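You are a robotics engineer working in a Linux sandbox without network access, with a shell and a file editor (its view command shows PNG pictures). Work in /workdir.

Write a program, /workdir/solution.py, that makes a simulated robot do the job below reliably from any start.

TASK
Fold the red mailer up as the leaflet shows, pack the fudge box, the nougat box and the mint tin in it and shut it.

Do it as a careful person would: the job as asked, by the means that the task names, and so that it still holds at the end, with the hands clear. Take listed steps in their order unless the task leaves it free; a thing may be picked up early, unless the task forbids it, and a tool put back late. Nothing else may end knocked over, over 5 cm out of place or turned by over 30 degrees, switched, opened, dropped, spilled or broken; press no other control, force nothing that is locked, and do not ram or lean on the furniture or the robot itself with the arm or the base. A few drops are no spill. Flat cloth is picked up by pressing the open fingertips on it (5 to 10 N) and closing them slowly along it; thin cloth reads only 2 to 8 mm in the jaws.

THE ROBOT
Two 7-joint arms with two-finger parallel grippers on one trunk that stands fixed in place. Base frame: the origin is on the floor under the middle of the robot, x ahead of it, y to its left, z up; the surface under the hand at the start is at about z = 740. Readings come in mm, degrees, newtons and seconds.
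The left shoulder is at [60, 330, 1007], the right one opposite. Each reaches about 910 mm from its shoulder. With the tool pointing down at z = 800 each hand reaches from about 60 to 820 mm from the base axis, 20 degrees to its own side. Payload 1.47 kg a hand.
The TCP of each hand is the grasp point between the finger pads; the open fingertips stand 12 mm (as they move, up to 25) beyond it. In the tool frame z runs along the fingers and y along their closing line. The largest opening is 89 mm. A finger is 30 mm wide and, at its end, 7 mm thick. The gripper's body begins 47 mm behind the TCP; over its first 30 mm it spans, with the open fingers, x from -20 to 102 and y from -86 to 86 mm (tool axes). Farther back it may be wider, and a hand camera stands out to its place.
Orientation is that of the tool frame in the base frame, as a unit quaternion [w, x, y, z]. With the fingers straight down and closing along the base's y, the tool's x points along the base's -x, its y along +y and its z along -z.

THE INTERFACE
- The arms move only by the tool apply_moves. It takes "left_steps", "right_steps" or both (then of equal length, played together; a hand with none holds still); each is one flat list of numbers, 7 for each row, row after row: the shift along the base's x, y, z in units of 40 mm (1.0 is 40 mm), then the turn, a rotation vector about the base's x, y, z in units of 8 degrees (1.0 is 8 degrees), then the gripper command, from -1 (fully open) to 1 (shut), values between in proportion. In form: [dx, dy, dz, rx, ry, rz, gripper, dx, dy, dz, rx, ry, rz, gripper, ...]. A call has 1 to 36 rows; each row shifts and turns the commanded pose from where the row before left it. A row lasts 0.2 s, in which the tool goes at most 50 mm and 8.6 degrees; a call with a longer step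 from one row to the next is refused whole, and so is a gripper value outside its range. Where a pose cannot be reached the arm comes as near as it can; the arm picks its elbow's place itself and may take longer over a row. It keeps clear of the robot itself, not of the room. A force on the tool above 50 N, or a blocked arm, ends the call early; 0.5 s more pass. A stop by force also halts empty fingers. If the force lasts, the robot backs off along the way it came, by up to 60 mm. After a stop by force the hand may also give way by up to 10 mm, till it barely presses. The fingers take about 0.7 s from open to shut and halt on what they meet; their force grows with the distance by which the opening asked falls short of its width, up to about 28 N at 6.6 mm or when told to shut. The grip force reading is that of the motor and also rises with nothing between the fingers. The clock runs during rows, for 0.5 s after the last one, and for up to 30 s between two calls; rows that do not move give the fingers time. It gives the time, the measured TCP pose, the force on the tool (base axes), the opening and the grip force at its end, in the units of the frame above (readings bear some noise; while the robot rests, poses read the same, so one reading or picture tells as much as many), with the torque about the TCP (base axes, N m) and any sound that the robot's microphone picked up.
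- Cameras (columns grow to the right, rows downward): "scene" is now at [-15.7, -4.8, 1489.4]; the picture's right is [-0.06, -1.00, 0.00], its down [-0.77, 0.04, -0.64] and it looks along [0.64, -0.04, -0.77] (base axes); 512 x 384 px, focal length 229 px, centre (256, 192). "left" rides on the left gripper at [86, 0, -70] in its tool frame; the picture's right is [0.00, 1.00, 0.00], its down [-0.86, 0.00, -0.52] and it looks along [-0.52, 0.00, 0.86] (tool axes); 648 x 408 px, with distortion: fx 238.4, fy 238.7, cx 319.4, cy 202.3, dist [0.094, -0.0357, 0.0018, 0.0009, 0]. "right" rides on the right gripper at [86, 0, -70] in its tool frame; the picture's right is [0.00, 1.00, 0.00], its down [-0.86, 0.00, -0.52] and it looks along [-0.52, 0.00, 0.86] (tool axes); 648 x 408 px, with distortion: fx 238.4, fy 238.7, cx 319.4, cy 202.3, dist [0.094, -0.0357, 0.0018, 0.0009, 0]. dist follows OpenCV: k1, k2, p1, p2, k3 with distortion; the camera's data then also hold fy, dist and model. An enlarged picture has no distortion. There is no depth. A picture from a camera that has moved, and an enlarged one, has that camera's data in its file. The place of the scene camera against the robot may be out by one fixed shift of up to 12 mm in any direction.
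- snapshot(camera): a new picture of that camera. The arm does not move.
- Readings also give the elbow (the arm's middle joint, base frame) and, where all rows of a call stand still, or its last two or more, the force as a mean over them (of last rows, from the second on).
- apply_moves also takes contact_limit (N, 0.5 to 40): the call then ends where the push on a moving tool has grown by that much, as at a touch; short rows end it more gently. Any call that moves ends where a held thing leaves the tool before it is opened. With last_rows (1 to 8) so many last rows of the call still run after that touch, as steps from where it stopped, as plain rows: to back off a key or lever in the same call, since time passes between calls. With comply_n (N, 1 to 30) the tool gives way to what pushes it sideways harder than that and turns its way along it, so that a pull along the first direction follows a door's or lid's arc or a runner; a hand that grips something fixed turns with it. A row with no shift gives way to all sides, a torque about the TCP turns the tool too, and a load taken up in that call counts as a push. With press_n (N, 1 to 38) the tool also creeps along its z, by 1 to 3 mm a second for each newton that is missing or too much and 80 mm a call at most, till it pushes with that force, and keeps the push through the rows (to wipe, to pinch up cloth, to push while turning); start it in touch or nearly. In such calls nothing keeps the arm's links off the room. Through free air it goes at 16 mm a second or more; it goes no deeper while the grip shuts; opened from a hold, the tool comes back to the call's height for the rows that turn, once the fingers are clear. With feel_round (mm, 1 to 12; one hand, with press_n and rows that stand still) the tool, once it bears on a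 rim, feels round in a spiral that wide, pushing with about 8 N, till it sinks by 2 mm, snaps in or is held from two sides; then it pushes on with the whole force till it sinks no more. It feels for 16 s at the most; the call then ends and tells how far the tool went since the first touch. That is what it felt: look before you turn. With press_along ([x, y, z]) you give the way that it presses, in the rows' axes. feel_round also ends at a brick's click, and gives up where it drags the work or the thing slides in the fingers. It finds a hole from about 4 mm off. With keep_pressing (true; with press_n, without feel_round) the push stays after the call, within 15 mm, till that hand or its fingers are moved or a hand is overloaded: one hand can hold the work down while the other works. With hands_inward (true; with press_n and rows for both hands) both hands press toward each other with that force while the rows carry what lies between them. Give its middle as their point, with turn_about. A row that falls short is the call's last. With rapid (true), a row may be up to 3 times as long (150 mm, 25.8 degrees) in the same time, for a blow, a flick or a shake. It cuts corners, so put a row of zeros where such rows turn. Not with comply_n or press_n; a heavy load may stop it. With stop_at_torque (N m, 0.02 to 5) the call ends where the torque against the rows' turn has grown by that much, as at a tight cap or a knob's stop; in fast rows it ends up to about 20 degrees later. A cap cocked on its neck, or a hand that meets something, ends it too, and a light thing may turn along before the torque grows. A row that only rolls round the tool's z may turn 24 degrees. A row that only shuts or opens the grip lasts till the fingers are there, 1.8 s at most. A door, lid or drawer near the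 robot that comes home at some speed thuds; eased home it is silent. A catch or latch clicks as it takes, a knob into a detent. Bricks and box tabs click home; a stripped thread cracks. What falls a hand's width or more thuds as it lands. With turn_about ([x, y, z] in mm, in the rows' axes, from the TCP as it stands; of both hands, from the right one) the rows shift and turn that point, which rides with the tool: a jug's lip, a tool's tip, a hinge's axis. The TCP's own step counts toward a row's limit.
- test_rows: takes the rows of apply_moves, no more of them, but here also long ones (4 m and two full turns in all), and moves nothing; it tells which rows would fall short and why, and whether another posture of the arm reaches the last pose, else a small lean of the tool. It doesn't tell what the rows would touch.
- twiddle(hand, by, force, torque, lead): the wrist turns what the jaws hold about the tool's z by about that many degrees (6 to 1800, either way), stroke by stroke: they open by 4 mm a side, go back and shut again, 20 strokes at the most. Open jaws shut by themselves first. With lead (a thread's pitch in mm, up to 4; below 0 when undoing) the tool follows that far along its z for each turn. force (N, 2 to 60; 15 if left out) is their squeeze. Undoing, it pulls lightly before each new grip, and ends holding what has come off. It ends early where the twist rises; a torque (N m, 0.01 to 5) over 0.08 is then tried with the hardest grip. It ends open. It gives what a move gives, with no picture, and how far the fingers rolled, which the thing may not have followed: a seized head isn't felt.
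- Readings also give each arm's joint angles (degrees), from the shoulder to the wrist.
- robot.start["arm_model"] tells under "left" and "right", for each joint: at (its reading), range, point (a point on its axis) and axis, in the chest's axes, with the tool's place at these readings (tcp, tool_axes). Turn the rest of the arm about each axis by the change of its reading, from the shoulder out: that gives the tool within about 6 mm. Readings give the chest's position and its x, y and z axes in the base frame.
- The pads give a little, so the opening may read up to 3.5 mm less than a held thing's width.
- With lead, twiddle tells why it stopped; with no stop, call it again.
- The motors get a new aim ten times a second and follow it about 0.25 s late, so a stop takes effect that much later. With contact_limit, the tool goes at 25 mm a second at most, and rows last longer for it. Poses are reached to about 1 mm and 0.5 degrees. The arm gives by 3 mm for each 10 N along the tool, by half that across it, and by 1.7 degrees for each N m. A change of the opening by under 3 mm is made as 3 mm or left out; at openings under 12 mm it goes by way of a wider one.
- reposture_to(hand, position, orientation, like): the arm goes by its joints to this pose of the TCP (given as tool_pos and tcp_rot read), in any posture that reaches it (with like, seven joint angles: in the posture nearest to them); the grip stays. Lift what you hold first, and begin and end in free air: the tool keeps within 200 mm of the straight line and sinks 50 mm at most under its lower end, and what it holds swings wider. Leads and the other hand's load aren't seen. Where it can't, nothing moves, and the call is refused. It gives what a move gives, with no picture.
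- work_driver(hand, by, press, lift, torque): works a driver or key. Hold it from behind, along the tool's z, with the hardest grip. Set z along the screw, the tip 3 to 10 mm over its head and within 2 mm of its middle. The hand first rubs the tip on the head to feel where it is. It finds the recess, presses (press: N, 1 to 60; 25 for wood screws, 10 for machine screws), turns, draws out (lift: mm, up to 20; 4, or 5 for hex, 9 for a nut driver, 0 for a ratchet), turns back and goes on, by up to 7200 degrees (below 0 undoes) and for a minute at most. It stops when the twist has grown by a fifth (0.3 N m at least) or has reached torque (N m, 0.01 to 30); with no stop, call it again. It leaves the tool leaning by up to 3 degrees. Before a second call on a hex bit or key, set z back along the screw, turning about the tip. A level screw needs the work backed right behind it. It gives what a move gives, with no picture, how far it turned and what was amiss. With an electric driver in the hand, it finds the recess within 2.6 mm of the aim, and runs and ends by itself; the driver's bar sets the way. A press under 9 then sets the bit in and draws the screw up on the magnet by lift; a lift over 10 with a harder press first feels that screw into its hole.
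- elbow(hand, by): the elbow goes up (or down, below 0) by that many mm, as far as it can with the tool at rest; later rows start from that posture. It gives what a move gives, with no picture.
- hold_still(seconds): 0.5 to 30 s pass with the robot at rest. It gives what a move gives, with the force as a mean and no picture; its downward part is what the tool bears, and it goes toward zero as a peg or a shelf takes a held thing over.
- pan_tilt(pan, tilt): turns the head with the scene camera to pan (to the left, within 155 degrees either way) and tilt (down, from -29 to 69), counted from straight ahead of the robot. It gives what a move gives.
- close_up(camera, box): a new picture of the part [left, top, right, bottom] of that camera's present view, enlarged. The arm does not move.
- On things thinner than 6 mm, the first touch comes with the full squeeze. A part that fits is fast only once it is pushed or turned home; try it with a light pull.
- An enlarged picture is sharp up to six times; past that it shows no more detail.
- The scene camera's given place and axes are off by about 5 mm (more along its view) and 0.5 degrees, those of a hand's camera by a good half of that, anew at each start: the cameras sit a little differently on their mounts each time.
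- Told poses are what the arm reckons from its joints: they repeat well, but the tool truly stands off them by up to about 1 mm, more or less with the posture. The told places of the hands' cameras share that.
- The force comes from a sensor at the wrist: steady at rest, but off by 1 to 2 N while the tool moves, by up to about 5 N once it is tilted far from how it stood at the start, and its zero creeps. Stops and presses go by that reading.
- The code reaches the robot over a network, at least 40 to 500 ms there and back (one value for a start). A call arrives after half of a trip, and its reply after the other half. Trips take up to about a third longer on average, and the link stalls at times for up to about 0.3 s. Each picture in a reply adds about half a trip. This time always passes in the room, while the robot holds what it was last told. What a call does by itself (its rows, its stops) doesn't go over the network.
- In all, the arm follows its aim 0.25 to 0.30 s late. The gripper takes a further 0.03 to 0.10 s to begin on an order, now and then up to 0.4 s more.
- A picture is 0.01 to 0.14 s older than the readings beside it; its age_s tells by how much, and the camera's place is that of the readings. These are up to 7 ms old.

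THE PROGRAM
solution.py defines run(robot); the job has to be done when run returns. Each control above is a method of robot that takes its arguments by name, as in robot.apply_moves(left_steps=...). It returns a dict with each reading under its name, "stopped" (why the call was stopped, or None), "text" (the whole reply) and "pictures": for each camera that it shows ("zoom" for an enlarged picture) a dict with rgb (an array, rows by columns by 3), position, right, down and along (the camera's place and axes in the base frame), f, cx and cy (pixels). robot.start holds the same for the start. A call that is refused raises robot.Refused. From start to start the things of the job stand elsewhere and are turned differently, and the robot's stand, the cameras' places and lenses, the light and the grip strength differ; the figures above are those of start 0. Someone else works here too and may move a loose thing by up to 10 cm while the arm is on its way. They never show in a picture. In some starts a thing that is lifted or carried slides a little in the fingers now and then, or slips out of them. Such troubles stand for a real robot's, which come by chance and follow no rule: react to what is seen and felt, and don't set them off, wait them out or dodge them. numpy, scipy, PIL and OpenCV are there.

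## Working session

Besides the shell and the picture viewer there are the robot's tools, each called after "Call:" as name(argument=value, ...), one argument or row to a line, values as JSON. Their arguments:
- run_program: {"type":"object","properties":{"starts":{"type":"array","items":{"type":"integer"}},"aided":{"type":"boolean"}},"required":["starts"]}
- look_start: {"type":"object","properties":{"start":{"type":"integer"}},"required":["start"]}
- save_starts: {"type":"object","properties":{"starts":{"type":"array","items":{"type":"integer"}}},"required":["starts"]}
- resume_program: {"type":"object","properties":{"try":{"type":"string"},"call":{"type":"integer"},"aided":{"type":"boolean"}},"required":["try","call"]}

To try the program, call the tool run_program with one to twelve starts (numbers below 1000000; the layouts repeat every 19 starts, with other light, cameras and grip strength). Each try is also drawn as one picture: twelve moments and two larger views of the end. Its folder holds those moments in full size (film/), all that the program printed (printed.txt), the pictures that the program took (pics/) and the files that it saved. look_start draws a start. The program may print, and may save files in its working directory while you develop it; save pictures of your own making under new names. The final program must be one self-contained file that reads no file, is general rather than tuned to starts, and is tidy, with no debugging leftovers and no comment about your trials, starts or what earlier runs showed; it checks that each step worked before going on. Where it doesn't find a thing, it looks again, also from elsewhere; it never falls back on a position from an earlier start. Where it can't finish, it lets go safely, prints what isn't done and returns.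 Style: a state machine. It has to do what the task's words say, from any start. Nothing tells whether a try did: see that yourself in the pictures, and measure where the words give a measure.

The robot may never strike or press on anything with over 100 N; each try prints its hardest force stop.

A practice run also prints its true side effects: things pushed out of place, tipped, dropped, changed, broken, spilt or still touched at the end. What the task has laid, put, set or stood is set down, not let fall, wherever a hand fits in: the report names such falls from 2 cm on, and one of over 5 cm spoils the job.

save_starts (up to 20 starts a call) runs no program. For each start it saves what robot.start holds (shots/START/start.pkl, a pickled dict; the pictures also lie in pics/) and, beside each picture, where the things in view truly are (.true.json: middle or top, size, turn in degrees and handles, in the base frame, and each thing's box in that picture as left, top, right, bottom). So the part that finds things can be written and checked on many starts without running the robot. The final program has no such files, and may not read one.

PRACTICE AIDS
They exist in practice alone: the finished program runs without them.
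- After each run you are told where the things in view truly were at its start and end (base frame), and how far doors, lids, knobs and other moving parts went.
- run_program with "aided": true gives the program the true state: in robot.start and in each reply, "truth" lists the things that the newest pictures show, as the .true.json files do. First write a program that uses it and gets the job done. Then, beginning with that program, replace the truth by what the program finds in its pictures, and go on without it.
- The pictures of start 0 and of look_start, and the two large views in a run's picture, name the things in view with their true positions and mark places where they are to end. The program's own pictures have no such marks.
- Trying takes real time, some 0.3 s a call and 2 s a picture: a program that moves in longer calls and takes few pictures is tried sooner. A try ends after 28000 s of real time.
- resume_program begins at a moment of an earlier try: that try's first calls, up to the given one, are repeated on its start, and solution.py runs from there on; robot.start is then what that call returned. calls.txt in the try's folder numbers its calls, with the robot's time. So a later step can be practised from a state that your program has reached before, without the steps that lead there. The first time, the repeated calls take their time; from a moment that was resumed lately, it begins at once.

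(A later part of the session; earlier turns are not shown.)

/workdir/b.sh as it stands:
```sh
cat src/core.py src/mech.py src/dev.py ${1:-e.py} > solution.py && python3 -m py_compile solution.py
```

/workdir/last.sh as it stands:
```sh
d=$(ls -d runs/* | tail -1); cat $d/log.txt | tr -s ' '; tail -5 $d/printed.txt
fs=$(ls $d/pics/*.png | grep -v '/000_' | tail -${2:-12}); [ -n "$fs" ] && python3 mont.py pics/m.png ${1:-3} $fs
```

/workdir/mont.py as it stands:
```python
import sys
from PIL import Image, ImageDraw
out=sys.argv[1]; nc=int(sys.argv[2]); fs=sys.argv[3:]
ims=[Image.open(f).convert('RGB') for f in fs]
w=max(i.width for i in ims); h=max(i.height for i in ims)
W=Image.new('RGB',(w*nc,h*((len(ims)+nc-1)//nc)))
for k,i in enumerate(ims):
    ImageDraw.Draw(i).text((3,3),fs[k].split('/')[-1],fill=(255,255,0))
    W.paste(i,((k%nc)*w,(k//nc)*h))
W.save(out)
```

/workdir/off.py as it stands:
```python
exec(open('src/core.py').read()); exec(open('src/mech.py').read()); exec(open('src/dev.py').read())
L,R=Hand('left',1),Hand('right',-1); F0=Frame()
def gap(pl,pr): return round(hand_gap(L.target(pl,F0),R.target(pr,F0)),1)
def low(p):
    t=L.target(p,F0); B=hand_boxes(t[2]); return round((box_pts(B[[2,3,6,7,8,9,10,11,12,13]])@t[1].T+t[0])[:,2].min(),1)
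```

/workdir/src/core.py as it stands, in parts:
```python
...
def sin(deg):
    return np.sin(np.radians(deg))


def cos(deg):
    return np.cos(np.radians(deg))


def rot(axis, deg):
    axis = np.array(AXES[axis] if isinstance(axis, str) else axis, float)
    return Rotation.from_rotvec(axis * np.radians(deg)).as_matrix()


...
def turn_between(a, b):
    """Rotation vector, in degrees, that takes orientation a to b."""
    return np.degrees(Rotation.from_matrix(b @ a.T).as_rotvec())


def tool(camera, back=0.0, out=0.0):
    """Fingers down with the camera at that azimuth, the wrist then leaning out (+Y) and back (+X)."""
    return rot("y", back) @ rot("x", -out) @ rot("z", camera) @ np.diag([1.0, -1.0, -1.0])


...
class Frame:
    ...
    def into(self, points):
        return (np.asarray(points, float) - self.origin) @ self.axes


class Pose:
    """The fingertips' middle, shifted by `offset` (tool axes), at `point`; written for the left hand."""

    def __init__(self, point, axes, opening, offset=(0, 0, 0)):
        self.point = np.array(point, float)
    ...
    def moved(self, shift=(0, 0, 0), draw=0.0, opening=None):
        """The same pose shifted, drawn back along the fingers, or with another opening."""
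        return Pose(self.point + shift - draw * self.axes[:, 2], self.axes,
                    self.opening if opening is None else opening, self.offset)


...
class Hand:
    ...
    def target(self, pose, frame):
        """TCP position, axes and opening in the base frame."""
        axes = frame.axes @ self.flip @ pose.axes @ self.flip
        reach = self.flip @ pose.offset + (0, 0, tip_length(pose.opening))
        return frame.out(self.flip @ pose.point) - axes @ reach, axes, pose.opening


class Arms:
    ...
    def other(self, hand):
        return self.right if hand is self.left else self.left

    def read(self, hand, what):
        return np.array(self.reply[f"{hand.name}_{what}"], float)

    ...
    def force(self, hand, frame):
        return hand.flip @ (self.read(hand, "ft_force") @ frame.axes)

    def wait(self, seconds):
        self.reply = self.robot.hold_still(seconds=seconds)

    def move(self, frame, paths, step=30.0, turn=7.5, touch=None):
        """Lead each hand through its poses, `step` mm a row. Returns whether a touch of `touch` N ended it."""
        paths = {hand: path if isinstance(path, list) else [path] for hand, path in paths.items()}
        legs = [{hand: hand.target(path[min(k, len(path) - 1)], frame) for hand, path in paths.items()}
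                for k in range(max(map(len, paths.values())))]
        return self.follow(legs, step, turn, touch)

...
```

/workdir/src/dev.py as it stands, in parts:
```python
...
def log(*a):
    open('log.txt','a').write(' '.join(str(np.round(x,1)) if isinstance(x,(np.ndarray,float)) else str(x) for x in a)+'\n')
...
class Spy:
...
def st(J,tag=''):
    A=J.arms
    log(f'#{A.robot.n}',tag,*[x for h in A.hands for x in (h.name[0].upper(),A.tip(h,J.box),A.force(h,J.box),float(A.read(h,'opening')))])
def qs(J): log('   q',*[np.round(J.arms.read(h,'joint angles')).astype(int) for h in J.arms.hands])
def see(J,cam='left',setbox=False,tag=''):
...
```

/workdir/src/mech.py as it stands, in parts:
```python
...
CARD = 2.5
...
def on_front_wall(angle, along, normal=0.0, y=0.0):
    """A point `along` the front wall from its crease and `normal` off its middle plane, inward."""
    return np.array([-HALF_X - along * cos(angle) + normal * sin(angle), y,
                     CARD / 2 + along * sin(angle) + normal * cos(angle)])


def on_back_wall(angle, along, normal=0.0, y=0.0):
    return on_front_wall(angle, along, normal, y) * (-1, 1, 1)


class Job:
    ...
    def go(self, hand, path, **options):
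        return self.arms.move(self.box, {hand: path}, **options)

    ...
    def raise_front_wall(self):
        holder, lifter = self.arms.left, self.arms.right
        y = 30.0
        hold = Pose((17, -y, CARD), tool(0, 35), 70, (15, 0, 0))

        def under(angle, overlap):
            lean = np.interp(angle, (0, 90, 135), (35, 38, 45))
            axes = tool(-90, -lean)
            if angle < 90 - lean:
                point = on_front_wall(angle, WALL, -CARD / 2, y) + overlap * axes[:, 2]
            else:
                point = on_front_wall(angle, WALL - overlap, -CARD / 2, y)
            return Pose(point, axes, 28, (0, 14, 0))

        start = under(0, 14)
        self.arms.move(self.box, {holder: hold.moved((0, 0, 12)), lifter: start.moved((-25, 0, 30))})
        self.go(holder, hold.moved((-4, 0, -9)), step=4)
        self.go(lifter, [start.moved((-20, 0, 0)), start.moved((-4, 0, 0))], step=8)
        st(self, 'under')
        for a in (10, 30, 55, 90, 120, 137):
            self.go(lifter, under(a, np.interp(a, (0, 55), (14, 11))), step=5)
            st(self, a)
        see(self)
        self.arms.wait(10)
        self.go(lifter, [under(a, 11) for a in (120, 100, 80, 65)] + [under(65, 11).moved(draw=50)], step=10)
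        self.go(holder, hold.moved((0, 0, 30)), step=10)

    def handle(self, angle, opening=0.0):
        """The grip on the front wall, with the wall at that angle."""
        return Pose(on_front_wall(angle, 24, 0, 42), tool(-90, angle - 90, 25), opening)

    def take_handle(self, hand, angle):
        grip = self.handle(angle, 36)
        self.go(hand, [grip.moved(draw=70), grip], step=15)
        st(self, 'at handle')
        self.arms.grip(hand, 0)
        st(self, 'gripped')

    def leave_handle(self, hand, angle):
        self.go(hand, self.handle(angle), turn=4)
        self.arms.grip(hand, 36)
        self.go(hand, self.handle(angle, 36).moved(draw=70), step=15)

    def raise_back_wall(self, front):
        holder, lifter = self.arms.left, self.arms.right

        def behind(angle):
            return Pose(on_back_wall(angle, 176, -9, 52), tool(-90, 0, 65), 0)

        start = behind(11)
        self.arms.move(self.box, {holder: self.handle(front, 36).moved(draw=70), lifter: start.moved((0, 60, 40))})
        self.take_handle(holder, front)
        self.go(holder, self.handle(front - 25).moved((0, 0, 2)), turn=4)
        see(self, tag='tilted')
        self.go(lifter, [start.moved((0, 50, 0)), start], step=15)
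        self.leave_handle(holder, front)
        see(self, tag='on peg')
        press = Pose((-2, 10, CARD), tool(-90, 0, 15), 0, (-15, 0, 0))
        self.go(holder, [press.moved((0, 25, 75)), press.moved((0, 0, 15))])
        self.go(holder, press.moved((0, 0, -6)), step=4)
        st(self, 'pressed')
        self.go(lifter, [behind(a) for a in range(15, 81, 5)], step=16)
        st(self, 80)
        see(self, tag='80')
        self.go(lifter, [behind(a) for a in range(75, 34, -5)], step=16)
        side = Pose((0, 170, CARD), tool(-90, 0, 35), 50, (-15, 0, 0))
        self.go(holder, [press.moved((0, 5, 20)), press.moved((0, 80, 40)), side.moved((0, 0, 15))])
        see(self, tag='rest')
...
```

Call:
run_program(
  starts=[4],
  aided=true,
)

```text
start 4: the program ran to its end; ended at 105 s after 56 calls; force stops 0; side effects: none; picture: runs/018_start4/film.png
truly, at the start (base frame, mm): red mailer middle [467.0, -27.0, 741.0], turned -93.0 degrees; fudge box middle [488.0, -294.0, 750.0], turned -120.0 degrees; red mailer inside top [471.0, -28.0, 743.0], turned -93.0 degrees; nougat box middle [579.0, 291.0, 749.0], turned 122.0 degrees; mint tin middle [584.0, -289.0, 749.0], turned -118.0 degrees; red mailer left inner wall middle [476.0, 154.0, 741.0], turned to -0.0 degrees (shut 90.0, open 0.0); red mailer left wall top middle [474.0, 122.0, 741.0], turned to -0.0 degrees (shut 90.0, open 0.0); red mailer left outer wall middle [473.0, 90.0, 741.0], turned to -0.0 degrees (shut 90.0, open 0.0); red mailer left front ear middle [398.0, 81.0, 741.0], turned to -0.0 degrees (shut 90.0, open 0.0); red mailer right inner wall middle [458.0, -209.0, 741.0], turned to -0.0 degrees (shut 90.0, open 0.0); red mailer right wall top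 middle [460.0, -177.0, 741.0], turned to -0.0 degrees (shut 90.0, open 0.0); red mailer right outer wall middle [461.0, -145.0, 741.0], turned to -0.0 degrees (shut 90.0, open 0.0); red mailer right front ear middle [388.0, -129.0, 741.0], turned to -0.0 degrees (shut 90.0, open 0.0); red mailer left back ear middle [546.0, 74.0, 741.0], turned to 0.0 degrees (shut 90.0, open 0.0); red mailer right back ear middle [536.0, -136.0, 741.0], turned to 0.0 degrees (shut 90.0, open 0.0); red mailer front wall middle [392.0, -24.0, 741.0], turned to -0.0 degrees (shut 90.0, open 0.0)
truly, at the end (base frame, mm): red mailer middle [453.0, 3.0, 742.0], turned -92.0 degrees; fudge box middle [488.0, -294.0, 750.0], turned -120.0 degrees; red mailer inside top [457.0, 3.0, 743.0], turned -92.0 degrees; nougat box middle [579.0, 291.0, 749.0], turned 122.0 degrees; mint tin middle [584.0, -289.0, 749.0], turned -118.0 degrees; red mailer left inner wall middle [460.0, 184.0, 741.0], turned to 0.3 degrees (shut 90.0, open 0.0); red mailer left wall top middle [459.0, 153.0, 742.0], turned to -0.3 degrees (shut 90.0, open 0.0); red mailer left outer wall middle [457.0, 120.0, 742.0], turned to 0.0 degrees (shut 90.0, open 0.0); red mailer left front ear middle [405.0, 110.0, 768.0], turned to 0.0 degrees (shut 90.0, open 0.0); red mailer left back ear middle [531.0, 105.0, 742.0], turned to 0.1 degrees (shut 90.0, open 0.0); red mailer left lid wing middle [606.0, 95.0, 742.0], turned to 0.1 degrees (shut 90.0, open 0.0); red mailer front wall middle [401.0, 5.0, 770.0], turned to 78.6 degrees (shut 90.0, open 0.0); red mailer right back ear middle [523.0, -105.0, 742.0], turned to 0.1 degrees (shut 90.0, open 0.0); red mailer right lid wing middle [599.0, -100.0, 742.0], turned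 to 0.1 degrees (shut 90.0, open 0.0); red mailer back wall middle [529.0, 0.0, 742.0], turned to 0.0 degrees (shut 90.0, open 0.0); red mailer right inner wall middle [447.0, -178.0, 742.0], turned to -0.0 degrees (shut 90.0, open 0.0)
truly, parts that move: red mailer left inner wall turns from 90 (shut) to 0 (open) degrees: -0 at the start, -0 to 0.4 on the way, 0.3 at the end; red mailer left wall top turns from 90 (shut) to 0 (open) degrees: -0 at the start, -0.3 to -0 on the way, -0.3 at the end; red mailer left outer wall turns from 90 (shut) to 0 (open) degrees: -0 at the start, -0 to 0.1 on the way, 0 at the end; red mailer left front ear turns from 90 (shut) to 0 (open) degrees: -0 at the start, -0 to -0 on the way, 0 at the end; red mailer right inner wall turns from 90 (shut) to 0 (open) degrees: -0 at the start, -0 to -0 on the way, -0 at the end; red mailer right wall top turns from 90 (shut) to 0 (open) degrees: -0 at the start, -0 to -0 on the way, -0 at the end; red mailer right outer wall turns from 90 (shut) to 0 (open) degrees: -0 at the start, -0 to 0.3 on the way, 0.2 at the end; red mailer right front ear turns from 90 (shut) to 0 (open) degrees: -0 at the start, -0 to -0 on the way, 0 at the end
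```

```bash
cd /workdir && bash last.sh
```

```text
#3 press L [20.7 -1.2 2.9] [-2.9 1.8 8.4] 71.3 R [-119.6 120.3 148.8] [-0.1 0.3 -0.2] 31.6
#4 STOP stopped in row 4 (left hand): the held thing left the tool; the commanded pose is now the 
#5 dragged L [22.5 -2.1 2.8] [ 0.8 -2.2 6.3] 70.7 R [-105.7 155.9 148.8] [0.1 0.1 0.1] 31.6
#7 see off [ 4. -12. 2.] -2.0 tilt 0 bw=-0 fw=0 lbe=0 lfe=0 llw=0 low=0 lwt=-0 lid=0 rbe=0 rfe=0 row=0
#10 under L [ 2.9 -30.2 10.9] [-2.7 3.4 17.5] 71.9 R [-89.2 30.2 -4.2] [-0.1 0.3 -0.2] 28.8
#11 10 L [ 2.9 -30.2 10.9] [-2.5 3.2 17.6] 71.9 R [-86.1 30.3 5.3] [-2.8 0.7 -0.9] 29.1
#12 30 L [ 3.5 -30.8 11. ] [-0.8 1.8 16.3] 71.9 R [-81.6 30.9 24.3] [-3.8 1. -3.3] 29.4
#13 55 L [ 4. -30.8 10.9] [ 0. 1.6 16. ] 71.9 R [-66.3 30.4 45.2] [-3.8 0.8 -1.5] 29.4
#14 90 L [ 4. -30.7 10.8] [ 0.2 1.7 15.9] 71.9 R [-38.9 29.6 55.5] [-4.1 -0.9 -1.2] 29.1
#15 120 L [ 4. -30.7 10.8] [ 0.5 1.4 15.4] 71.9 R [-15.3 29.2 52. ] [-3. 0.1 1.4] 28.8
#16 137 L [ 4. -30.7 10.8] [ 0. 1.8 16. ] 71.9 R [-4.2 28.9 44.8] [-2.6 0.8 3.1] 28.8
#17 see off [2. 0.1 1. ] 0.0 tilt 0 bw=0 fw=133 lbe=0 lfe=0 low=0 lid=0 rbe=0 rfe=0 riw=0 row=0 rwt=0
#20 STOP stopped in row 4 (left hand): the held thing left the tool; the commanded pose is now the 
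 q [38 50 -6 72 22 90 24] [ 21 -5 34 149 -66 31 26]
#23 see off [1. 0. 1.] 0.0 tilt 0 fw=79 lbe=0 lfe=0 liw=-0 low=0 lwt=-0 rbe=0 riw=-0 rlw=0 row=0 rwt=-0
 q [ 32 -5 -10 140 35 42 -96] [ 111 -51 -102 126 1 36 -89]
#25 at handle L [-51.3 43.1 24.3] [0.1 0.6 0.2] 35.6 R [219.6 111.3 64. ] [0.7 0.8 0.6] 0.0
#26 gripped L [-51.3 43.1 23.9] [-0. 0.4 0.1] 2.8 R [219.6 111.2 64. ] [0.7 0.9 0.4] 0.0
#28 see tilted off [0. 0. 2.] 0.0 tilt 0 bw=-0 fw=55 lbe=0 lfe=0 liw=0 low=0 lwt=0 rbe=0 rfe=0 rlw=0 tf=-0
#33 see on peg off [0. 0. 2.] 0.0 tilt 0 bw=-0 fw=79 lbe=0 lfe=0 liw=0 low=0 lwt=0 lid=0 rbe=0 rlw=0 tf=-0
#35 pressed L [-1.2 -4. 6.1] [-4.7 4. 15. ] 0.0 R [219.4 50.9 24.6] [0.6 0.6 0.5] 0.0
#36 80 L [-1.1 -4. 6.1] [-4.4 3.7 14.4] 0.0 R [ 84.2 51. 171.8] [0.8 0.5 0.2] 0.0
#37 see 80 off [1. 0. 1.] 0.0 tilt 0 bw=-0 fw=79 lbe=0 lfe=0 low=0 lwt=0 lid=0 rbe=0 rfe=0 row=0 rwt=0
#40 see rest off [1. 0. 2.] 0.0 tilt 0 bw=0 lbe=0 lfe=0 liw=-0 llw=0 low=0 lwt=0 lid=0 rbe=0 rlw=0 tf=-0
#42 80 L [ 1. 155.9 10.8] [-4. 2.7 23. ] 52.4 R [ 85. 51.4 172.2] [0.6 0.8 0.3] 0.0
#43 see 80 off [1. 0. 2.] 0.0 tilt 0 bw=-0 fw=79 lbe=0 lfe=0 liw=0 llw=0 low=-0 lwt=-0 rbe=0 rlw=0 row=0
#44 120 L [ 1.1 155.9 10.8] [-3.8 2.3 22.9] 52.4 R [-35.4 50.9 157. ] [0.6 0.6 0.2] 0.0
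#45 see 120 off [1. 0. 2.] 0.0 tilt 0 bw=-0 fw=79 lbe=0 lfe=0 liw=0 llw=0 low=-0 lwt=-0 rfe=0 row=0 rwt=0
#46 140 L [ 1.1 155.9 10.8] [-4. 2.5 22.8] 52.4 R [-84.3 51.4 119.9] [0.4 0.5 0.7] 0.0
#47 see 140 off [1. 0. 2.] 0.0 tilt 0 bw=-0 fw=79 lbe=0 lfe=0 liw=0 llw=0 low=-0 lwt=-0 rfe=0 row=0 rwt=0
#48 150 L [ 1.1 155.9 10.8] [-4. 2.6 23.2] 52.4 R [-103. 50.9 96.1] [0.5 0.7 0.6] 0.0
#49 see 150 off [1. 0. 2.] 0.0 tilt 0 fw=79 lbe=0 lfe=0 liw=0 llw=0 low=-0 lwt=-0 rfe=0 riw=-0 row=0 rwt=0
#50 160 L [ 1.1 155.9 10.7] [-3.8 2.4 22.3] 52.1 R [-118.2 51.6 68.6] [0.4 1.3 0.4] 0.0
#51 see 160 off [1. 0. 2.] 0.0 tilt 0 fw=79 lbe=0 lfe=0 liw=0 llw=0 low=-0 lwt=-0 rfe=0 riw=-0 row=0 rwt=0
#54 STOP stopped in row 4 (left hand): the held thing left the tool; the commanded pose is now the 
#56 see off [1. 0. 2.] 0.0 tilt 0 bw=0 fw=79 lbe=0 lfe=0 liw=0 llw=0 low=0 lwt=-0 rbe=0 riw=-0 rlw=0
 q [ -65 28 73 143 19 27 -103] [ 108 -65 -100 122 3 40 -94]
```

```bash
cd /workdir && cat > e.py <<'E'
def run(robot):
    J=Job(Spy(robot)); A=J.arms; T=A.robot.T; L=A.left
    see(J,setbox=True); J.box=Frame((452,3,740),rot('z',-2))
    for a in (79,70,60,50,40,30,20,40,60,79,90):
        J.go(L,J.handle(a),turn=4); A.wait(.5)
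        p=J.box.into(A.read(L,'tool_pos')); F=A.force(L,J.box); M=A.read(L,'moment')@J.box.axes*1000+np.cross(p-(-46.5,0,1.25),F)
        log(a,F,M); see(J)
    for z in (5,15,30):
        J.go(L,J.handle(90).moved((0,0,z)),step=5); A.wait(.5); st(J,z); see(J)
E
bash b.sh
```

```text
(no output)
```

Call:
resume_program(
  try="runs/018_start4",
  call=26,
  aided=true,
)

```text
start 4: the program crashed; ended at 68 s after 17 calls; force stops 0; side effects: gift box front is still touched; picture: runs/019_start4/film.png
truly, at the start (base frame, mm): red mailer middle [467.0, -27.0, 741.0], turned -93.0 degrees; fudge box middle [488.0, -294.0, 750.0], turned -120.0 degrees; red mailer inside top [471.0, -28.0, 743.0], turned -93.0 degrees; nougat box middle [579.0, 291.0, 749.0], turned 122.0 degrees; mint tin middle [584.0, -289.0, 749.0], turned -118.0 degrees; red mailer left inner wall middle [476.0, 154.0, 741.0], turned to -0.0 degrees (shut 90.0, open 0.0); red mailer left wall top middle [474.0, 122.0, 741.0], turned to -0.0 degrees (shut 90.0, open 0.0); red mailer left outer wall middle [473.0, 90.0, 741.0], turned to -0.0 degrees (shut 90.0, open 0.0); red mailer left front ear middle [398.0, 81.0, 741.0], turned to -0.0 degrees (shut 90.0, open 0.0); red mailer right inner wall middle [458.0, -209.0, 741.0], turned to -0.0 degrees (shut 90.0, open 0.0); red mailer right wall top middle [460.0, -177.0, 741.0], turned to -0.0 degrees (shut 90.0, open 0.0); red mailer right outer wall middle [461.0, -145.0, 741.0], turned to -0.0 degrees (shut 90.0, open 0.0); red mailer right front ear middle [388.0, -129.0, 741.0], turned to -0.0 degrees (shut 90.0, open 0.0); red mailer left back ear middle [546.0, 74.0, 741.0], turned to 0.0 degrees (shut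 90.0, open 0.0); red mailer right back ear middle [536.0, -136.0, 741.0], turned to 0.0 degrees (shut 90.0, open 0.0); red mailer front wall middle [392.0, -24.0, 741.0], turned to -0.0 degrees (shut 90.0, open 0.0)
truly, at the end (base frame, mm): red mailer middle [451.0, 2.0, 752.0], turned -92.0 degrees; fudge box middle [488.0, -294.0, 750.0], turned -120.0 degrees; red mailer inside top [455.0, 2.0, 754.0], turned -92.0 degrees; nougat box middle [579.0, 291.0, 749.0], turned 122.0 degrees; mint tin middle [584.0, -289.0, 749.0], turned -118.0 degrees; red mailer left front ear middle [389.0, 109.0, 759.0], turned to 0.0 degrees (shut 90.0, open 0.0); red mailer front wall middle [384.0, 4.0, 760.0], turned to 51.6 degrees (shut 90.0, open 0.0); red mailer right lid wing middle [594.0, -101.0, 783.0], turned to 0.1 degrees (shut 90.0, open 0.0); red mailer left outer wall middle [456.0, 119.0, 752.0], turned to 1.0 degrees (shut 90.0, open 0.0); red mailer left wall top middle [457.0, 152.0, 753.0], turned to -0.0 degrees (shut 90.0, open 0.0); red mailer tuck flap middle [666.0, -6.0, 798.0], turned to 0.0 degrees (shut 90.0, open 0.0); red mailer left inner wall middle [458.0, 183.0, 753.0], turned to -0.0 degrees (shut 90.0, open 0.0); red mailer lid middle [597.0, -4.0, 783.0], turned to 0.1 degrees (shut 90.0, open 0.0); red mailer right back ear middle [520.0, -106.0, 767.0], turned to 0.1 degrees (shut 90.0, open 0.0); red mailer right front ear middle [381.0, -101.0, 759.0], turned to 0.0 degrees (shut 90.0, open 0.0); red mailer left back ear middle [528.0, 104.0, 767.0], turned to 0.1 degrees (shut 90.0, open 0.0)
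truly, parts that move: red mailer left inner wall turns from 90 (shut) to 0 (open) degrees: -0 at the start, -0 to -0 on the way, -0 at the end; red mailer left wall top turns from 90 (shut) to 0 (open) degrees: -0 at the start, -0 to -0 on the way, -0 at the end; red mailer left outer wall turns from 90 (shut) to 0 (open) degrees: -0 at the start, -0 to 1 on the way, 1 at the end; red mailer left front ear turns from 90 (shut) to 0 (open) degrees: -0 at the start, -0 to -0 on the way, 0 at the end; red mailer right inner wall turns from 90 (shut) to 0 (open) degrees: -0 at the start, -0 to -0 on the way, -0 at the end; red mailer right wall top turns from 90 (shut) to 0 (open) degrees: -0 at the start, -0 to -0 on the way, -0 at the end; red mailer right outer wall turns from 90 (shut) to 0 (open) degrees: -0 at the start, -0 to -0 on the way, 0 at the end; red mailer right front ear turns from 90 (shut) to 0 (open) degrees: -0 at the start, -0 to -0 on the way, 0 at the end
Traceback (most recent call last):
  File "solution.py", line 378, in run
    J.go(L,J.handle(a),turn=4); A.wait(.5)
    ~~~~^^^^^^^^^^^^^^^^^^^^^^
  File "solution.py", line 216, in go
    return self.arms.move(self.box, {hand: path}, **options)
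           ~~~~~~~~~~~~~~^^^^^^^^^^^^^^^^^^^^^^^^^^^^^^^^^^^
  File "solution.py", line 135, in move
    return self.follow(legs, step, turn, touch)
           ~~~~~~~~~~~^^^^^^^^^^^^^^^^^^^^^^^^^
  File "solution.py", line 151, in follow
    marks, stop = self.play(marks, touch)
                  ~~~~~~~~~^^^^^^^^^^^^^^
  File "solution.py", line 356, in play
    return _play(self,marks,touch)
  File "solution.py", line 185, in play
    raise Trouble("a pose is out of reach")
<run_path>.Trouble: a pose is out of reach
```

```bash
cd /workdir && bash last.sh
```

```text
#1 see off [452. 3. 2.] -2.0 tilt 0 bw=0 fw=79 lbe=0 lfe=0 liw=-0 low=0 lwt=-0 rbe=0 rfe=0 rlw=0 tf=-0
79 [-0.1 0.3 0.1] [-57.2 -36. -6.6]
#4 see off [ 0. -1. 2.] 0.0 tilt 0 bw=0 fw=79 lbe=0 lfe=0 liw=-0 low=0 lwt=-0 rbe=0 rfe=0 rlw=0 tf=-0
70 [0. 0. 0.] [-19.3 -20.7 -20. ]
#7 see off [ 0.1 -2. 2. ] 0.0 tilt 0 bw=0 fw=70 lbe=0 lfe=0 liw=-0 low=0 lwt=-0 rbe=0 rfe=0 rlw=0 tf=0
60 [-0. 0.3 -0.2] [-62.7 -6.4 -6.3]
#10 see off [ 0. -1. 2.] 0.0 tilt 0 bw=-0 fw=60 lbe=0 lfe=0 liw=-0 low=0 lwt=-0 rbe=0 rfe=0 rlw=0 tf=0
50 [-0.1 0.5 -0.1] [-112.9 -10.3 -28.4]
#13 see off [ 0. -1. 5.] 0.0 tilt 4 fw=54 lbe=0 lfe=0 liw=-0 low=0 lwt=-0 lid=0 rbe=0 rfe=0 rlw=0 tf=0
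40 [-0.3 0.2 -0.3] [-51.1 -30.8 -0.5]
#16 see off [-1. -1. 11.] 0.0 tilt 12 fw=52 lbe=0 lfe=0 liw=-0 low=1 lwt=-0 lid=0 rbe=0 rfe=0 rlw=0 tf=0
#17 left hand out of reach, approached as far as the arm can: row 2 (row 2: the arm would meet the robot's body; short by 3.0 mm and 3.0 degrees)
  File "solution.py", line 356, in play
    return _play(self,marks,touch)
  File "solution.py", line 185, in play
    raise Trouble("a pose is out of reach")
<run_path>.Trouble: a pose is out of reach
```

```bash
cd /workdir
cat > e.py <<'E'
def run(robot):
    J=Job(Spy(robot)); A=J.arms; R=A.right; F=Frame((0,0,740))
    A.move(F,{A.left:Pose((450,350,250),tool(-120),70),R:[Pose((380,200,250),tool(-120,-10),32),Pose((350,100,120),tool(-90,-10),32)]})
    def test(h,p):
        t=h.target(p,F); rows=[*(t[0]-h.position)/40,*turn_between(h.axes,t[1])/8,0]
        x=robot.test_rows(**{h.name+'_steps':[float(v) for v in rows]})['text']
        if not hasattr(J,'once'): J.once=1; log(x[:600])
        import re
        m=re.search(r'short by ([\d.]+) mm and ([\d.]+)',x)
        return ('B' if 'body' in x else 'o')+m.group(1).split('.')[0]+'/'+m.group(2).split('.')[0] if m else 'ok'
    for out in (0,25):
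      for lean in (10,20,35):
        for x in (210,235,290):
            log('out',out,'lean',lean,'x',x,[test(R,Pose((x,y,-10),tool(-90,-lean,out),28,(0,14,0))) for y in (-150,-80,0,80,150)])
    A.move(F,{R:Pose((500,150,200),tool(-90,0),32)})
    A.move(F,{R:Pose((450,150,200),tool(-170,30),88)})
    robot.snapshot(camera='right')
E
bash b.sh
```

```text
(no output)
```

Call:
run_program(
  starts=[11],
  aided=true,
)

```text
start 11: the program ran to its end; ended at 29 s after 94 calls; force stops 0; side effects: none; picture: runs/020_start11/film.png
truly, at the start (base frame, mm): red mailer middle [409.0, 70.0, 741.0], turned -67.0 degrees; fudge box middle [411.0, -196.0, 750.0], turned -106.0 degrees; red mailer inside top [413.0, 71.0, 743.0], turned -67.0 degrees; nougat box middle [438.0, 388.0, 749.0], turned 122.0 degrees; mint tin middle [487.0, -202.0, 749.0], turned -96.0 degrees; red mailer right inner wall middle [479.0, -98.0, 741.0], turned to -0.0 degrees (shut 90.0, open 0.0); red mailer right wall top middle [467.0, -69.0, 741.0], turned to -0.0 degrees (shut 90.0, open 0.0); red mailer right front ear middle [382.0, -56.0, 741.0], turned to -0.0 degrees (shut 90.0, open 0.0); red mailer right outer wall middle [455.0, -39.0, 741.0], turned to -0.0 degrees (shut 90.0, open 0.0); red mailer left back ear middle [436.0, 195.0, 741.0], turned to 0.0 degrees (shut 90.0, open 0.0); red mailer left lid wing middle [508.0, 218.0, 741.0], turned to 0.0 degrees (shut 90.0, open 0.0); red mailer left inner wall middle [339.0, 237.0, 741.0], turned to -0.0 degrees (shut 90.0, open 0.0); red mailer left wall top middle [351.0, 208.0, 741.0], turned to -0.0 degrees (shut 90.0, open 0.0); red mailer left outer wall middle [363.0, 178.0, 741.0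], turned to -0.0 degrees (shut 90.0, open 0.0); red mailer right back ear middle [518.0, 2.0, 741.0], turned to 0.0 degrees (shut 90.0, open 0.0); red mailer lid middle [547.0, 128.0, 741.0], turned to -0.0 degrees (shut 90.0, open 0.0)
truly, at the end (base frame, mm): red mailer middle [409.0, 70.0, 741.0], turned -67.0 degrees; fudge box middle [411.0, -196.0, 750.0], turned -106.0 degrees; red mailer inside top [413.0, 71.0, 743.0], turned -67.0 degrees; nougat box middle [438.0, 388.0, 749.0], turned 122.0 degrees; mint tin middle [487.0, -202.0, 749.0], turned -96.0 degrees; red mailer right inner wall middle [479.0, -98.0, 741.0], turned to -0.0 degrees (shut 90.0, open 0.0); red mailer right wall top middle [467.0, -69.0, 741.0], turned to -0.0 degrees (shut 90.0, open 0.0); red mailer right outer wall middle [455.0, -39.0, 741.0], turned to -0.0 degrees (shut 90.0, open 0.0); red mailer right front ear middle [382.0, -56.0, 741.0], turned to -0.0 degrees (shut 90.0, open 0.0); red mailer right back ear middle [518.0, 2.0, 741.0], turned to 0.0 degrees (shut 90.0, open 0.0); red mailer left lid wing middle [508.0, 218.0, 741.0], turned to 0.0 degrees (shut 90.0, open 0.0); red mailer front wall middle [340.0, 40.0, 741.0], turned to 0.0 degrees (shut 90.0, open 0.0); red mailer right lid wing middle [584.0, 37.0, 741.0], turned to 0.0 degrees (shut 90.0, open 0.0); red mailer left back ear middle [436.0, 195.0, 741.0], turned to 0.0 degrees (shut 90.0, open 0.0); red mailer left inner wall middle [339.0, 237.0, 741.0], turned to -0.0 degrees (shut 90.0, open 0.0); red mailer left wall top middle [351.0, 208.0, 741.0], turned to -0.0 degrees (shut 90.0, open 0.0)
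truly, parts that move: red mailer right inner wall turns from 90 (shut) to 0 (open) degrees: -0 at the start, -0 to -0 on the way, -0 at the end; red mailer right wall top turns from 90 (shut) to 0 (open) degrees: -0 at the start, -0 to -0 on the way, -0 at the end; red mailer right front ear turns from 90 (shut) to 0 (open) degrees: -0 at the start, -0 to -0 on the way, -0 at the end; red mailer right outer wall turns from 90 (shut) to 0 (open) degrees: -0 at the start, -0 to -0 on the way, -0 at the end; red mailer left back ear turns from 90 (shut) to 0 (open) degrees: 0 at the start, 0 to 0 on the way, 0 at the end; red mailer left lid wing turns from 90 (shut) to 0 (open) degrees: 0 at the start, 0 to 0 on the way, 0 at the end; red mailer left inner wall turns from 90 (shut) to 0 (open) degrees: -0 at the start, -0 to -0 on the way, -0 at the end; red mailer left wall top turns from 90 (shut) to 0 (open) degrees: -0 at the start, -0 to -0 on the way, -0 at the end
```

```bash
cd /workdir && bash last.sh 1
```

```text
every row is in reach
out 0 lean 10 x 210 ['ok', 'ok', 'ok', 'ok', 'ok']
out 0 lean 10 x 235 ['ok', 'ok', 'ok', 'ok', 'ok']
out 0 lean 10 x 290 ['ok', 'ok', 'ok', 'ok', 'ok']
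out 0 lean 20 x 210 ['ok', 'ok', 'ok', 'ok', 'ok']
out 0 lean 20 x 235 ['ok', 'ok', 'ok', 'ok', 'ok']
out 0 lean 20 x 290 ['ok', 'ok', 'ok', 'ok', 'ok']
out 0 lean 35 x 210 ['ok', 'ok', 'ok', 'ok', 'ok']
out 0 lean 35 x 235 ['ok', 'ok', 'ok', 'ok', 'ok']
out 0 lean 35 x 290 ['ok', 'ok', 'ok', 'ok', 'ok']
out 25 lean 10 x 210 ['ok', 'ok', 'ok', 'ok', 'ok']
out 25 lean 10 x 235 ['ok', 'ok', 'ok', 'ok', 'ok']
out 25 lean 10 x 290 ['ok', 'ok', 'ok', 'ok', 'ok']
out 25 lean 20 x 210 ['ok', 'ok', 'ok', 'ok', 'B15/2']
out 25 lean 20 x 235 ['ok', 'ok', 'ok', 'ok', 'ok']
out 25 lean 20 x 290 ['ok', 'ok', 'ok', 'ok', 'ok']
out 25 lean 35 x 210 ['ok', 'ok', 'ok', 'ok', 'B39/7']
out 25 lean 35 x 235 ['ok', 'ok', 'ok', 'ok', 'B27/5']
out 25 lean 35 x 290 ['ok', 'ok', 'ok', 'ok', 'ok']
```

View /workdir/pics/m.png

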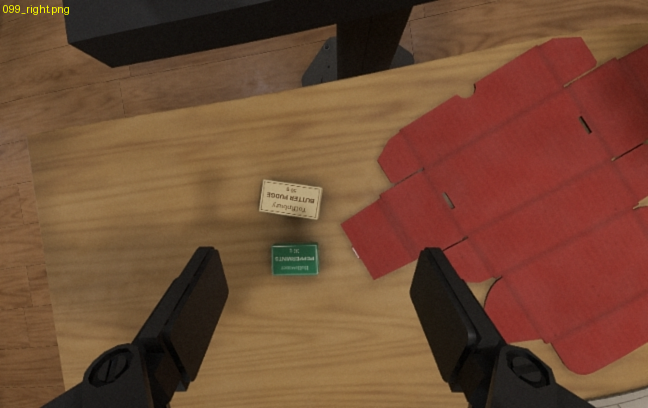

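```bash
cd /workdir && python3 - <<'E'
s=open('src/core.py').read()
s=s.replace('''        return (np.asarray(points, float) - self.origin) @ self.axes
''','''        return (np.asarray(points, float) - self.origin) @ self.axes

    def turned(self, axis, deg, about=(0, 0, 0)):
        """The frame turned about one of its own axes, laid through its point `about`."""
        axes = self.axes @ rot(axis, deg)
        return Frame(self.out(about) - axes @ np.array(about, float), axes)
''')
open('src/core.py','w').write(s)
s=open('src/mech.py').read()
s=s[:s.index("    def handle(")]
s=s.replace('''        for a in (10, 30, 55, 90, 120, 137):
            self.go(lifter, under(a, np.interp(a, (0, 55), (14, 11))), step=5)
            st(self, a)
        see(self)
        self.arms.wait(10)
''','''        self.go(lifter, [under(a, np.interp(a, (0, 55), (14, 11))) for a in (10, 20, 35, 55, 75, 95, 115, 128, 138)], step=5)
        st(self, 'over')
        self.arms.wait(8)
''')
s+='''
    def handle(self, angle, opening=0.0):
        """The grip on the front wall, with the wall at that angle."""
        return Pose(on_front_wall(angle, 24, 0, 42), tool(-90, angle - 90, 25), opening)

    def take_handle(self, hand, angle):
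        grip = self.handle(angle, 36)
        self.go(hand, [grip.moved(draw=70), grip], step=15)
        self.arms.grip(hand, 0)
        st(self, 'gripped')

    def leave_handle(self, hand, angle):
        self.go(hand, self.handle(angle), turn=4)
        self.arms.grip(hand, 36)
        self.go(hand, self.handle(angle, 36).moved(draw=70), step=15)

    def raise_back_wall(self, front, edge, work):
        holder, lifter = self.arms.right, self.arms.left

        def behind(angle):
            return Pose(on_back_wall(angle, 176, -9, 52), tool(-90, 0, 65), 0)

        start = behind(9)
        self.take_handle(holder, front)
        self.box = Frame((edge + 21, work.origin[1], work.origin[2]))
        self.arms.move(self.box, {holder: self.handle(85), lifter: start.moved((0, 60, 60))}, step=15)
        self.arms.move(self.box.turned("y", -13, (-21, 0, 0)), {holder: self.handle(90)}, turn=3)
        st(self, 'tilted'); see(self, 'right', tag='tilted')
        self.go(lifter, [start.moved((0, 50, 0)), start], step=15)
        self.go(holder, self.handle(85), turn=3)
        self.box = work
        self.arms.move(self.box, {holder: self.handle(85), lifter: start}, step=10)
        self.leave_handle(holder, front)
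        see(self, 'right', tag='on peg')
        press = Pose((-2, 10, CARD), tool(-90, 0, 15), 0, (-15, 0, 0))
        self.go(holder, [press.moved((0, 25, 75)), press.moved((0, 0, 15))])
        self.go(holder, press.moved((0, 0, -6)), step=4)
        self.go(lifter, [behind(a) for a in range(15, 81, 5)], step=16)
        st(self, 80)
        see(self, 'right', tag='80')
        self.go(lifter, [behind(a) for a in range(75, 34, -5)], step=16)
        side = Pose((0, 170, CARD), tool(-90, 0, 35), 50, (-15, 0, 0))
        self.go(holder, [press.moved((0, 5, 20)), press.moved((0, 80, 40)), side.moved((0, 0, 15))])
        see(self, 'right', tag='rest')
        self.go(holder, side.moved((0, -3, -7)), step=4)
        for b in (80, 120, 140, 150, 160):
            self.go(lifter, [behind(a) for a in range({80: 40, 120: 85, 140: 125}.get(b, b - 5), b + 1, 5)], step=16)
            st(self, b)
            see(self, 'right', tag=b)
        self.arms.wait(8)
        self.go(lifter, [behind(a) for a in range(155, 69, -5)] + [behind(70).moved((0, 100, 0))], step=16)
        self.go(holder, side.moved((0, 0, 40)), step=10)

    def fold_ear(self, hand, end, wall, far):
        """Sweep an ear (end: -1 front, +1 back) round its crease with a fingertip's corner."""
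        def round_crease(angle, radius=30.0):
            point = on_front_wall(wall, 23, radius * sin(angle), 85 + radius * cos(angle)) * (-end, 1, 1)
            swing = np.interp(angle, (20, 100), (0, 25)) if end > 0 else 0
            return Pose(point, rot("z", swing) @ tool(-90, 0, 55 if end > 0 else 45), 0, (15, 0, 0))

        start = round_crease(-40, 38)
        self.go(hand, [start.moved((0, 60, 25)), start])
        self.go(hand, [round_crease(a) for a in range(-10, far + 1, 10)], step=6)
        st(self, 'ear'); see(self, self.arms.other(hand).name)
        self.arms.wait(6)
        self.go(hand, [round_crease(a) for a in range(far - 20, 49, -20)], step=12)
        self.go(hand, round_crease(50).moved((0, 70, 25)))
        see(self, self.arms.other(hand).name)
'''
open('src/mech.py','w').write(s)
E
cat > e.py <<'E'
def run(robot):
    J=Job(Spy(robot)); A=J.arms; T=A.robot.T; L,R=A.left,A.right
    see(J,setbox=True)
    A.move(J.box,{R:J.handle(79,36).moved(draw=90),L:Pose((150,130,130),tool(-90,0,50),0)})
    J.raise_back_wall(79,375,Frame((440,5,740)))
    see(J,'right',setbox=True); qs(J)
    A.move(J.box,{R:[Pose((-50,150,120),tool(-90,0,25),36),J.handle(79,36).moved(draw=90)],L:Pose((-40,200,120),tool(-90,0,45),0)})
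    see(J,'scene')
    J.take_handle(R,79); J.go(R,J.handle(90))
    J.fold_ear(L,-1,90,140)
    J.fold_ear(L,1,78,150)
    see(J,'scene')
E
bash b.sh
```

```text
(no output)
```

Call:
resume_program(
  try="runs/018_start4",
  call=22,
  aided=true,
)

```text
start 4: the program ran to its end; ended at 146 s after 58 calls; force stops 0; side effects: gift box front is still touched; picture: runs/021_start4/film.png
truly, at the start (base frame, mm): red mailer middle [467.0, -27.0, 741.0], turned -93.0 degrees; fudge box middle [488.0, -294.0, 750.0], turned -120.0 degrees; red mailer inside top [471.0, -28.0, 743.0], turned -93.0 degrees; nougat box middle [579.0, 291.0, 749.0], turned 122.0 degrees; mint tin middle [584.0, -289.0, 749.0], turned -118.0 degrees; red mailer left inner wall middle [476.0, 154.0, 741.0], turned to -0.0 degrees (shut 90.0, open 0.0); red mailer left wall top middle [474.0, 122.0, 741.0], turned to -0.0 degrees (shut 90.0, open 0.0); red mailer left outer wall middle [473.0, 90.0, 741.0], turned to -0.0 degrees (shut 90.0, open 0.0); red mailer left front ear middle [398.0, 81.0, 741.0], turned to -0.0 degrees (shut 90.0, open 0.0); red mailer right inner wall middle [458.0, -209.0, 741.0], turned to -0.0 degrees (shut 90.0, open 0.0); red mailer right wall top middle [460.0, -177.0, 741.0], turned to -0.0 degrees (shut 90.0, open 0.0); red mailer right outer wall middle [461.0, -145.0, 741.0], turned to -0.0 degrees (shut 90.0, open 0.0); red mailer right front ear middle [388.0, -129.0, 741.0], turned to -0.0 degrees (shut 90.0, open 0.0); red mailer left back ear middle [546.0, 74.0, 741.0], turned to 0.0 degrees (shut 90.0, open 0.0); red mailer right back ear middle [536.0, -136.0, 741.0], turned to 0.0 degrees (shut 90.0, open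 0.0); red mailer front wall middle [392.0, -24.0, 741.0], turned to -0.0 degrees (shut 90.0, open 0.0)
truly, at the end (base frame, mm): red mailer middle [433.0, 0.0, 742.0], turned -91.0 degrees; red mailer inside top [437.0, 0.0, 743.0], turned -91.0 degrees; red mailer front wall middle [387.0, 1.0, 770.0], turned to 89.9 degrees (shut 90.0, open 0.0); red mailer right front ear middle [385.0, -104.0, 769.0], turned to 0.0 degrees (shut 90.0, open 0.0); red mailer left inner wall middle [436.0, 182.0, 742.0], turned to 0.1 degrees (shut 90.0, open 0.0); red mailer left wall top middle [435.0, 150.0, 742.0], turned to 0.2 degrees (shut 90.0, open 0.0); red mailer right outer wall middle [432.0, -117.0, 742.0], turned to 0.5 degrees (shut 90.0, open 0.0); red mailer left outer wall middle [435.0, 118.0, 742.0], turned to 0.0 degrees (shut 90.0, open 0.0); red mailer back wall middle [491.0, -1.0, 769.0], turned to 68.4 degrees (shut 90.0, open 0.0); red mailer right wall top middle [431.0, -150.0, 742.0], turned to -0.3 degrees (shut 90.0, open 0.0); red mailer right back ear middle [489.0, -105.0, 767.0], turned to -1.2 degrees (shut 90.0, open 0.0); red mailer left back ear middle [472.0, 87.0, 774.0], turned to 84.5 degrees (shut 90.0, open 0.0); red mailer left lid wing middle [508.0, 97.0, 840.0], turned to -0.2 degrees (shut 90.0, open 0.0); red mailer left front ear middle [408.0, 87.0, 769.0], turned to 85.5 degrees (shut 90.0, open 0.0); red mailer right lid wing middle [505.0, -99.0, 840.0], turned to -0.0 degrees (shut 90.0, open 0.0); red mailer lid middle [507.0, -1.0, 840.0], turned to 14.6 degrees (shut 90.0, open 0.0)
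truly, parts that move: red mailer left inner wall turns from 90 (shut) to 0 (open) degrees: -0 at the start, -0 to 0.1 on the way, 0.1 at the end; red mailer left wall top turns from 90 (shut) to 0 (open) degrees: -0 at the start, -0 to 0.2 on the way, 0.2 at the end; red mailer left outer wall turns from 90 (shut) to 0 (open) degrees: -0 at the start, -0 to 0.1 on the way, 0 at the end; red mailer left front ear turns from 90 (shut) to 0 (open) degrees: -0 at the start, -0 to 148.1 on the way, 85.5 at the end; red mailer right inner wall turns from 90 (shut) to 0 (open) degrees: -0 at the start, -0 to 0.8 on the way, 0.3 at the end; red mailer right wall top turns from 90 (shut) to 0 (open) degrees: -0 at the start, -0.3 to 0.9 on the way, -0.3 at the end; red mailer right outer wall turns from 90 (shut) to 0 (open) degrees: -0 at the start, -0.1 to 0.9 on the way, 0.5 at the end; red mailer right front ear turns from 90 (shut) to 0 (open) degrees: -0 at the start, -0 to -0 on the way, 0 at the end
```

```bash
cd /workdir && bash last.sh 4 16
```

```text
#1 see off [452. 3. 1.] -2.0 tilt 0 fw=79 lbe=0 lfe=0 liw=-0 low=0 lwt=-0 rbe=0 riw=-0 rlw=0 row=0 rwt=-0
#4 gripped L [148.8 130.8 129.9] [-0.3 0.4 0.1] 0.0 R [-51.2 41.6 24.7] [0.1 0.7 0.2] 2.8
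#6 tilted L [221.4 112.4 79.9] [-0.2 0.5 0.1] 0.0 R [-51.7 41.5 20.4] [0.3 0. 3.4] 2.8
#7 see tilted off [-1. 0. 7.] 0.0 tilt 12 bw=-1 fw=89 lfe=0 llw=0 lid=0 rbe=0 rfe=0 riw=-0 row=0 rwt=-0 tf=-0
#14 see on peg off [-2. -1. 8.] 0.0 tilt 8 bw=2 fw=79 lbe=0 llw=-0 lid=1 rbe=0 rfe=0 riw=-0 row=1 rwt=-0 tf=0
#17 80 L [ 85. 52.4 174.1] [0.9 1. 0. ] 0.0 R [-1.3 -4.6 6.1] [-2.3 4. 12.4] 0.0
#18 see 80 off [-3. -2. 1.] -1.0 tilt 0 bw=74 fw=79 lbe=0 lfe=0 llw=-0 low=0 lid=10 rbe=0 rfe=0 row=1 tf=3
#21 see rest off [-5. -3. 2.] -1.0 tilt 0 bw=37 lbe=0 llw=-0 lid=2 rbe=0 rfe=0 riw=-0 rlw=0 row=1 rwt=-0 tf=2
#23 80 L [ 85.5 52.2 173.9] [1. 0.6 0. ] 0.0 R [ 0.3 155.7 10.9] [-3.1 4.8 18.4] 52.1
#24 see 80 off [-5. -3. 7.] -1.0 tilt 3 bw=75 lbe=0 llw=-0 lid=8 rbe=0 rfe=0 riw=1 rlw=0 row=1 rwt=1 tf=2
#25 120 L [-34.5 52.1 158.7] [0.5 0.1 0.4] 0.0 R [ 0.3 155.6 10.9] [-3.4 5.2 18.6] 52.1
#26 see 120 off [-5. -3. 2.] -1.0 tilt 0 lbe=0 lfe=0 llw=-0 lid=7 rbe=-1 rfe=0 riw=0 rlw=0 row=-0 rwt=-0 tf=2
#27 140 L [-83.9 52.6 122. ] [0.3 1.1 1.4] 0.0 R [ 0.3 155.6 10.9] [-3.1 4.8 18. ] 52.1
#28 see 140 off [-5. -3. 2.] -1.0 tilt 0 fw=79 lfe=0 llw=-0 lid=9 rbe=-1 rfe=0 riw=0 rlw=0 row=-0 rwt=-0 tf=2
#29 150 L [-102.5 52.7 96.7] [0.6 1.6 1.7] 0.0 R [ 0.4 155.6 10.9] [-3.5 4.9 18.8] 52.1
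#30 see 150 off [-6. -3. 2.] -1.0 tilt 0 fw=79 lfe=0 llw=-0 lid=20 rbe=-3 rfe=0 riw=0 rlw=0 row=-0 rwt=-0 tf=2
#31 160 L [-116.5 52.4 71. ] [1.4 1.3 3.3] 0.0 R [ 0.4 155.5 11. ] [-3.4 4.7 19. ] 52.1
#32 see 160 off [-6. -3. 2.] -1.0 tilt 0 fw=58 lfe=0 llw=-0 lid=31 rbe=-6 rfe=0 riw=0 rlw=0 row=-0 rwt=-0 tf=7
#35 STOP stopped in row 3 (right hand): the held thing left the tool; the commanded pose is now the
#37 see off [-6. -3. 2.] -1.0 tilt 0 bw=83 fw=63 lbe=-1 llw=-0 lid=16 rbe=-1 rfe=0 riw=0 rlw=-0 row=0 rwt=-0
 q [ 8 22 -16 115 72 81 -137] [ 104 -47 -102 146 -28 25 -66]
#40 see off [0. 0. 2.] 0.0 tilt 0 fw=63 lfe=0 liw=-0 llw=-0 lwt=0 lid=16 rbe=-1 rfe=0 riw=0 rlw=-0 row=0 rwt=-0 tf=2
#42 gripped L [-41. 200.8 120.5] [-0. 0.4 0. ] 0.0 R [-50.6 41.3 25.4] [-2.1 1.4 7.7] 2.8
#45 ear L [-28. 73.7 14.5] [ 1. 1. -0.8] 0.0 R [-46.3 42.8 25.8] [0.4 1.1 6.6] 3.1
#46 see off [-1. -1. 2.] 0.0 tilt 0 bw=80 fw=90 lbe=-1 lfe=148 liw=-0 llw=-0 low=0 lwt=0 lid=15 rbe=-1 rfe=0 rlw=-0 row=0
#50 see off [-1. -2. 2.] 0.0 tilt 0 bw=79 fw=90 lbe=-1 lfe=86 liw=-0 llw=-0 low=0 lwt=0 lid=15 rbe=-1 rfe=0 rlw=-0 row=0
#52 ear L [32.1 66.6 15.2] [-1.1 0.9 1.1] 0.0 R [-46.2 42.7 24.5] [0.8 1.7 0.5] 3.1
#53 see off [ 0. -2. 2.] 0.0 tilt 0 bw=73 fw=90 lbe=148 lfe=86 liw=0 llw=-0 low=0 lwt=0 lid=15 rbe=-1 rfe=0 rlw=-0 row=0
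#57 see off [-1. -2. 2.] 0.0 tilt 0 bw=68 fw=90 lbe=84 lfe=86 liw=0 llw=-0 low=0 lwt=0 lid=15 rbe=-1 rfe=0 rlw=-0 row=0
#58 see off [-1. -2. 2.] 0.0 tilt 0 bw=68 fw=90 lbe=84 lfe=86 liw=0 llw=-0 low=0 lwt=0 rbe=-1 rfe=0 rlw=-0 row=0 rwt=-0
```

```bash
cd /workdir && ls runs/021_start4/pics | grep png | tr '\n' ' '; python3 mont.py pics/m.png 3 $(ls runs/021_start4/pics/*.png | tail -9)
```

```text
030_left.png 038_right.png 046_right.png 052_right.png 055_right.png 059_right.png 061_right.png 064_right.png 066_right.png 068_right.png 075_right.png 077_scene.png 078_zoom.png 085_right.png 090_right.png 094_right.png 099_right.png 100_zoom.png 
```

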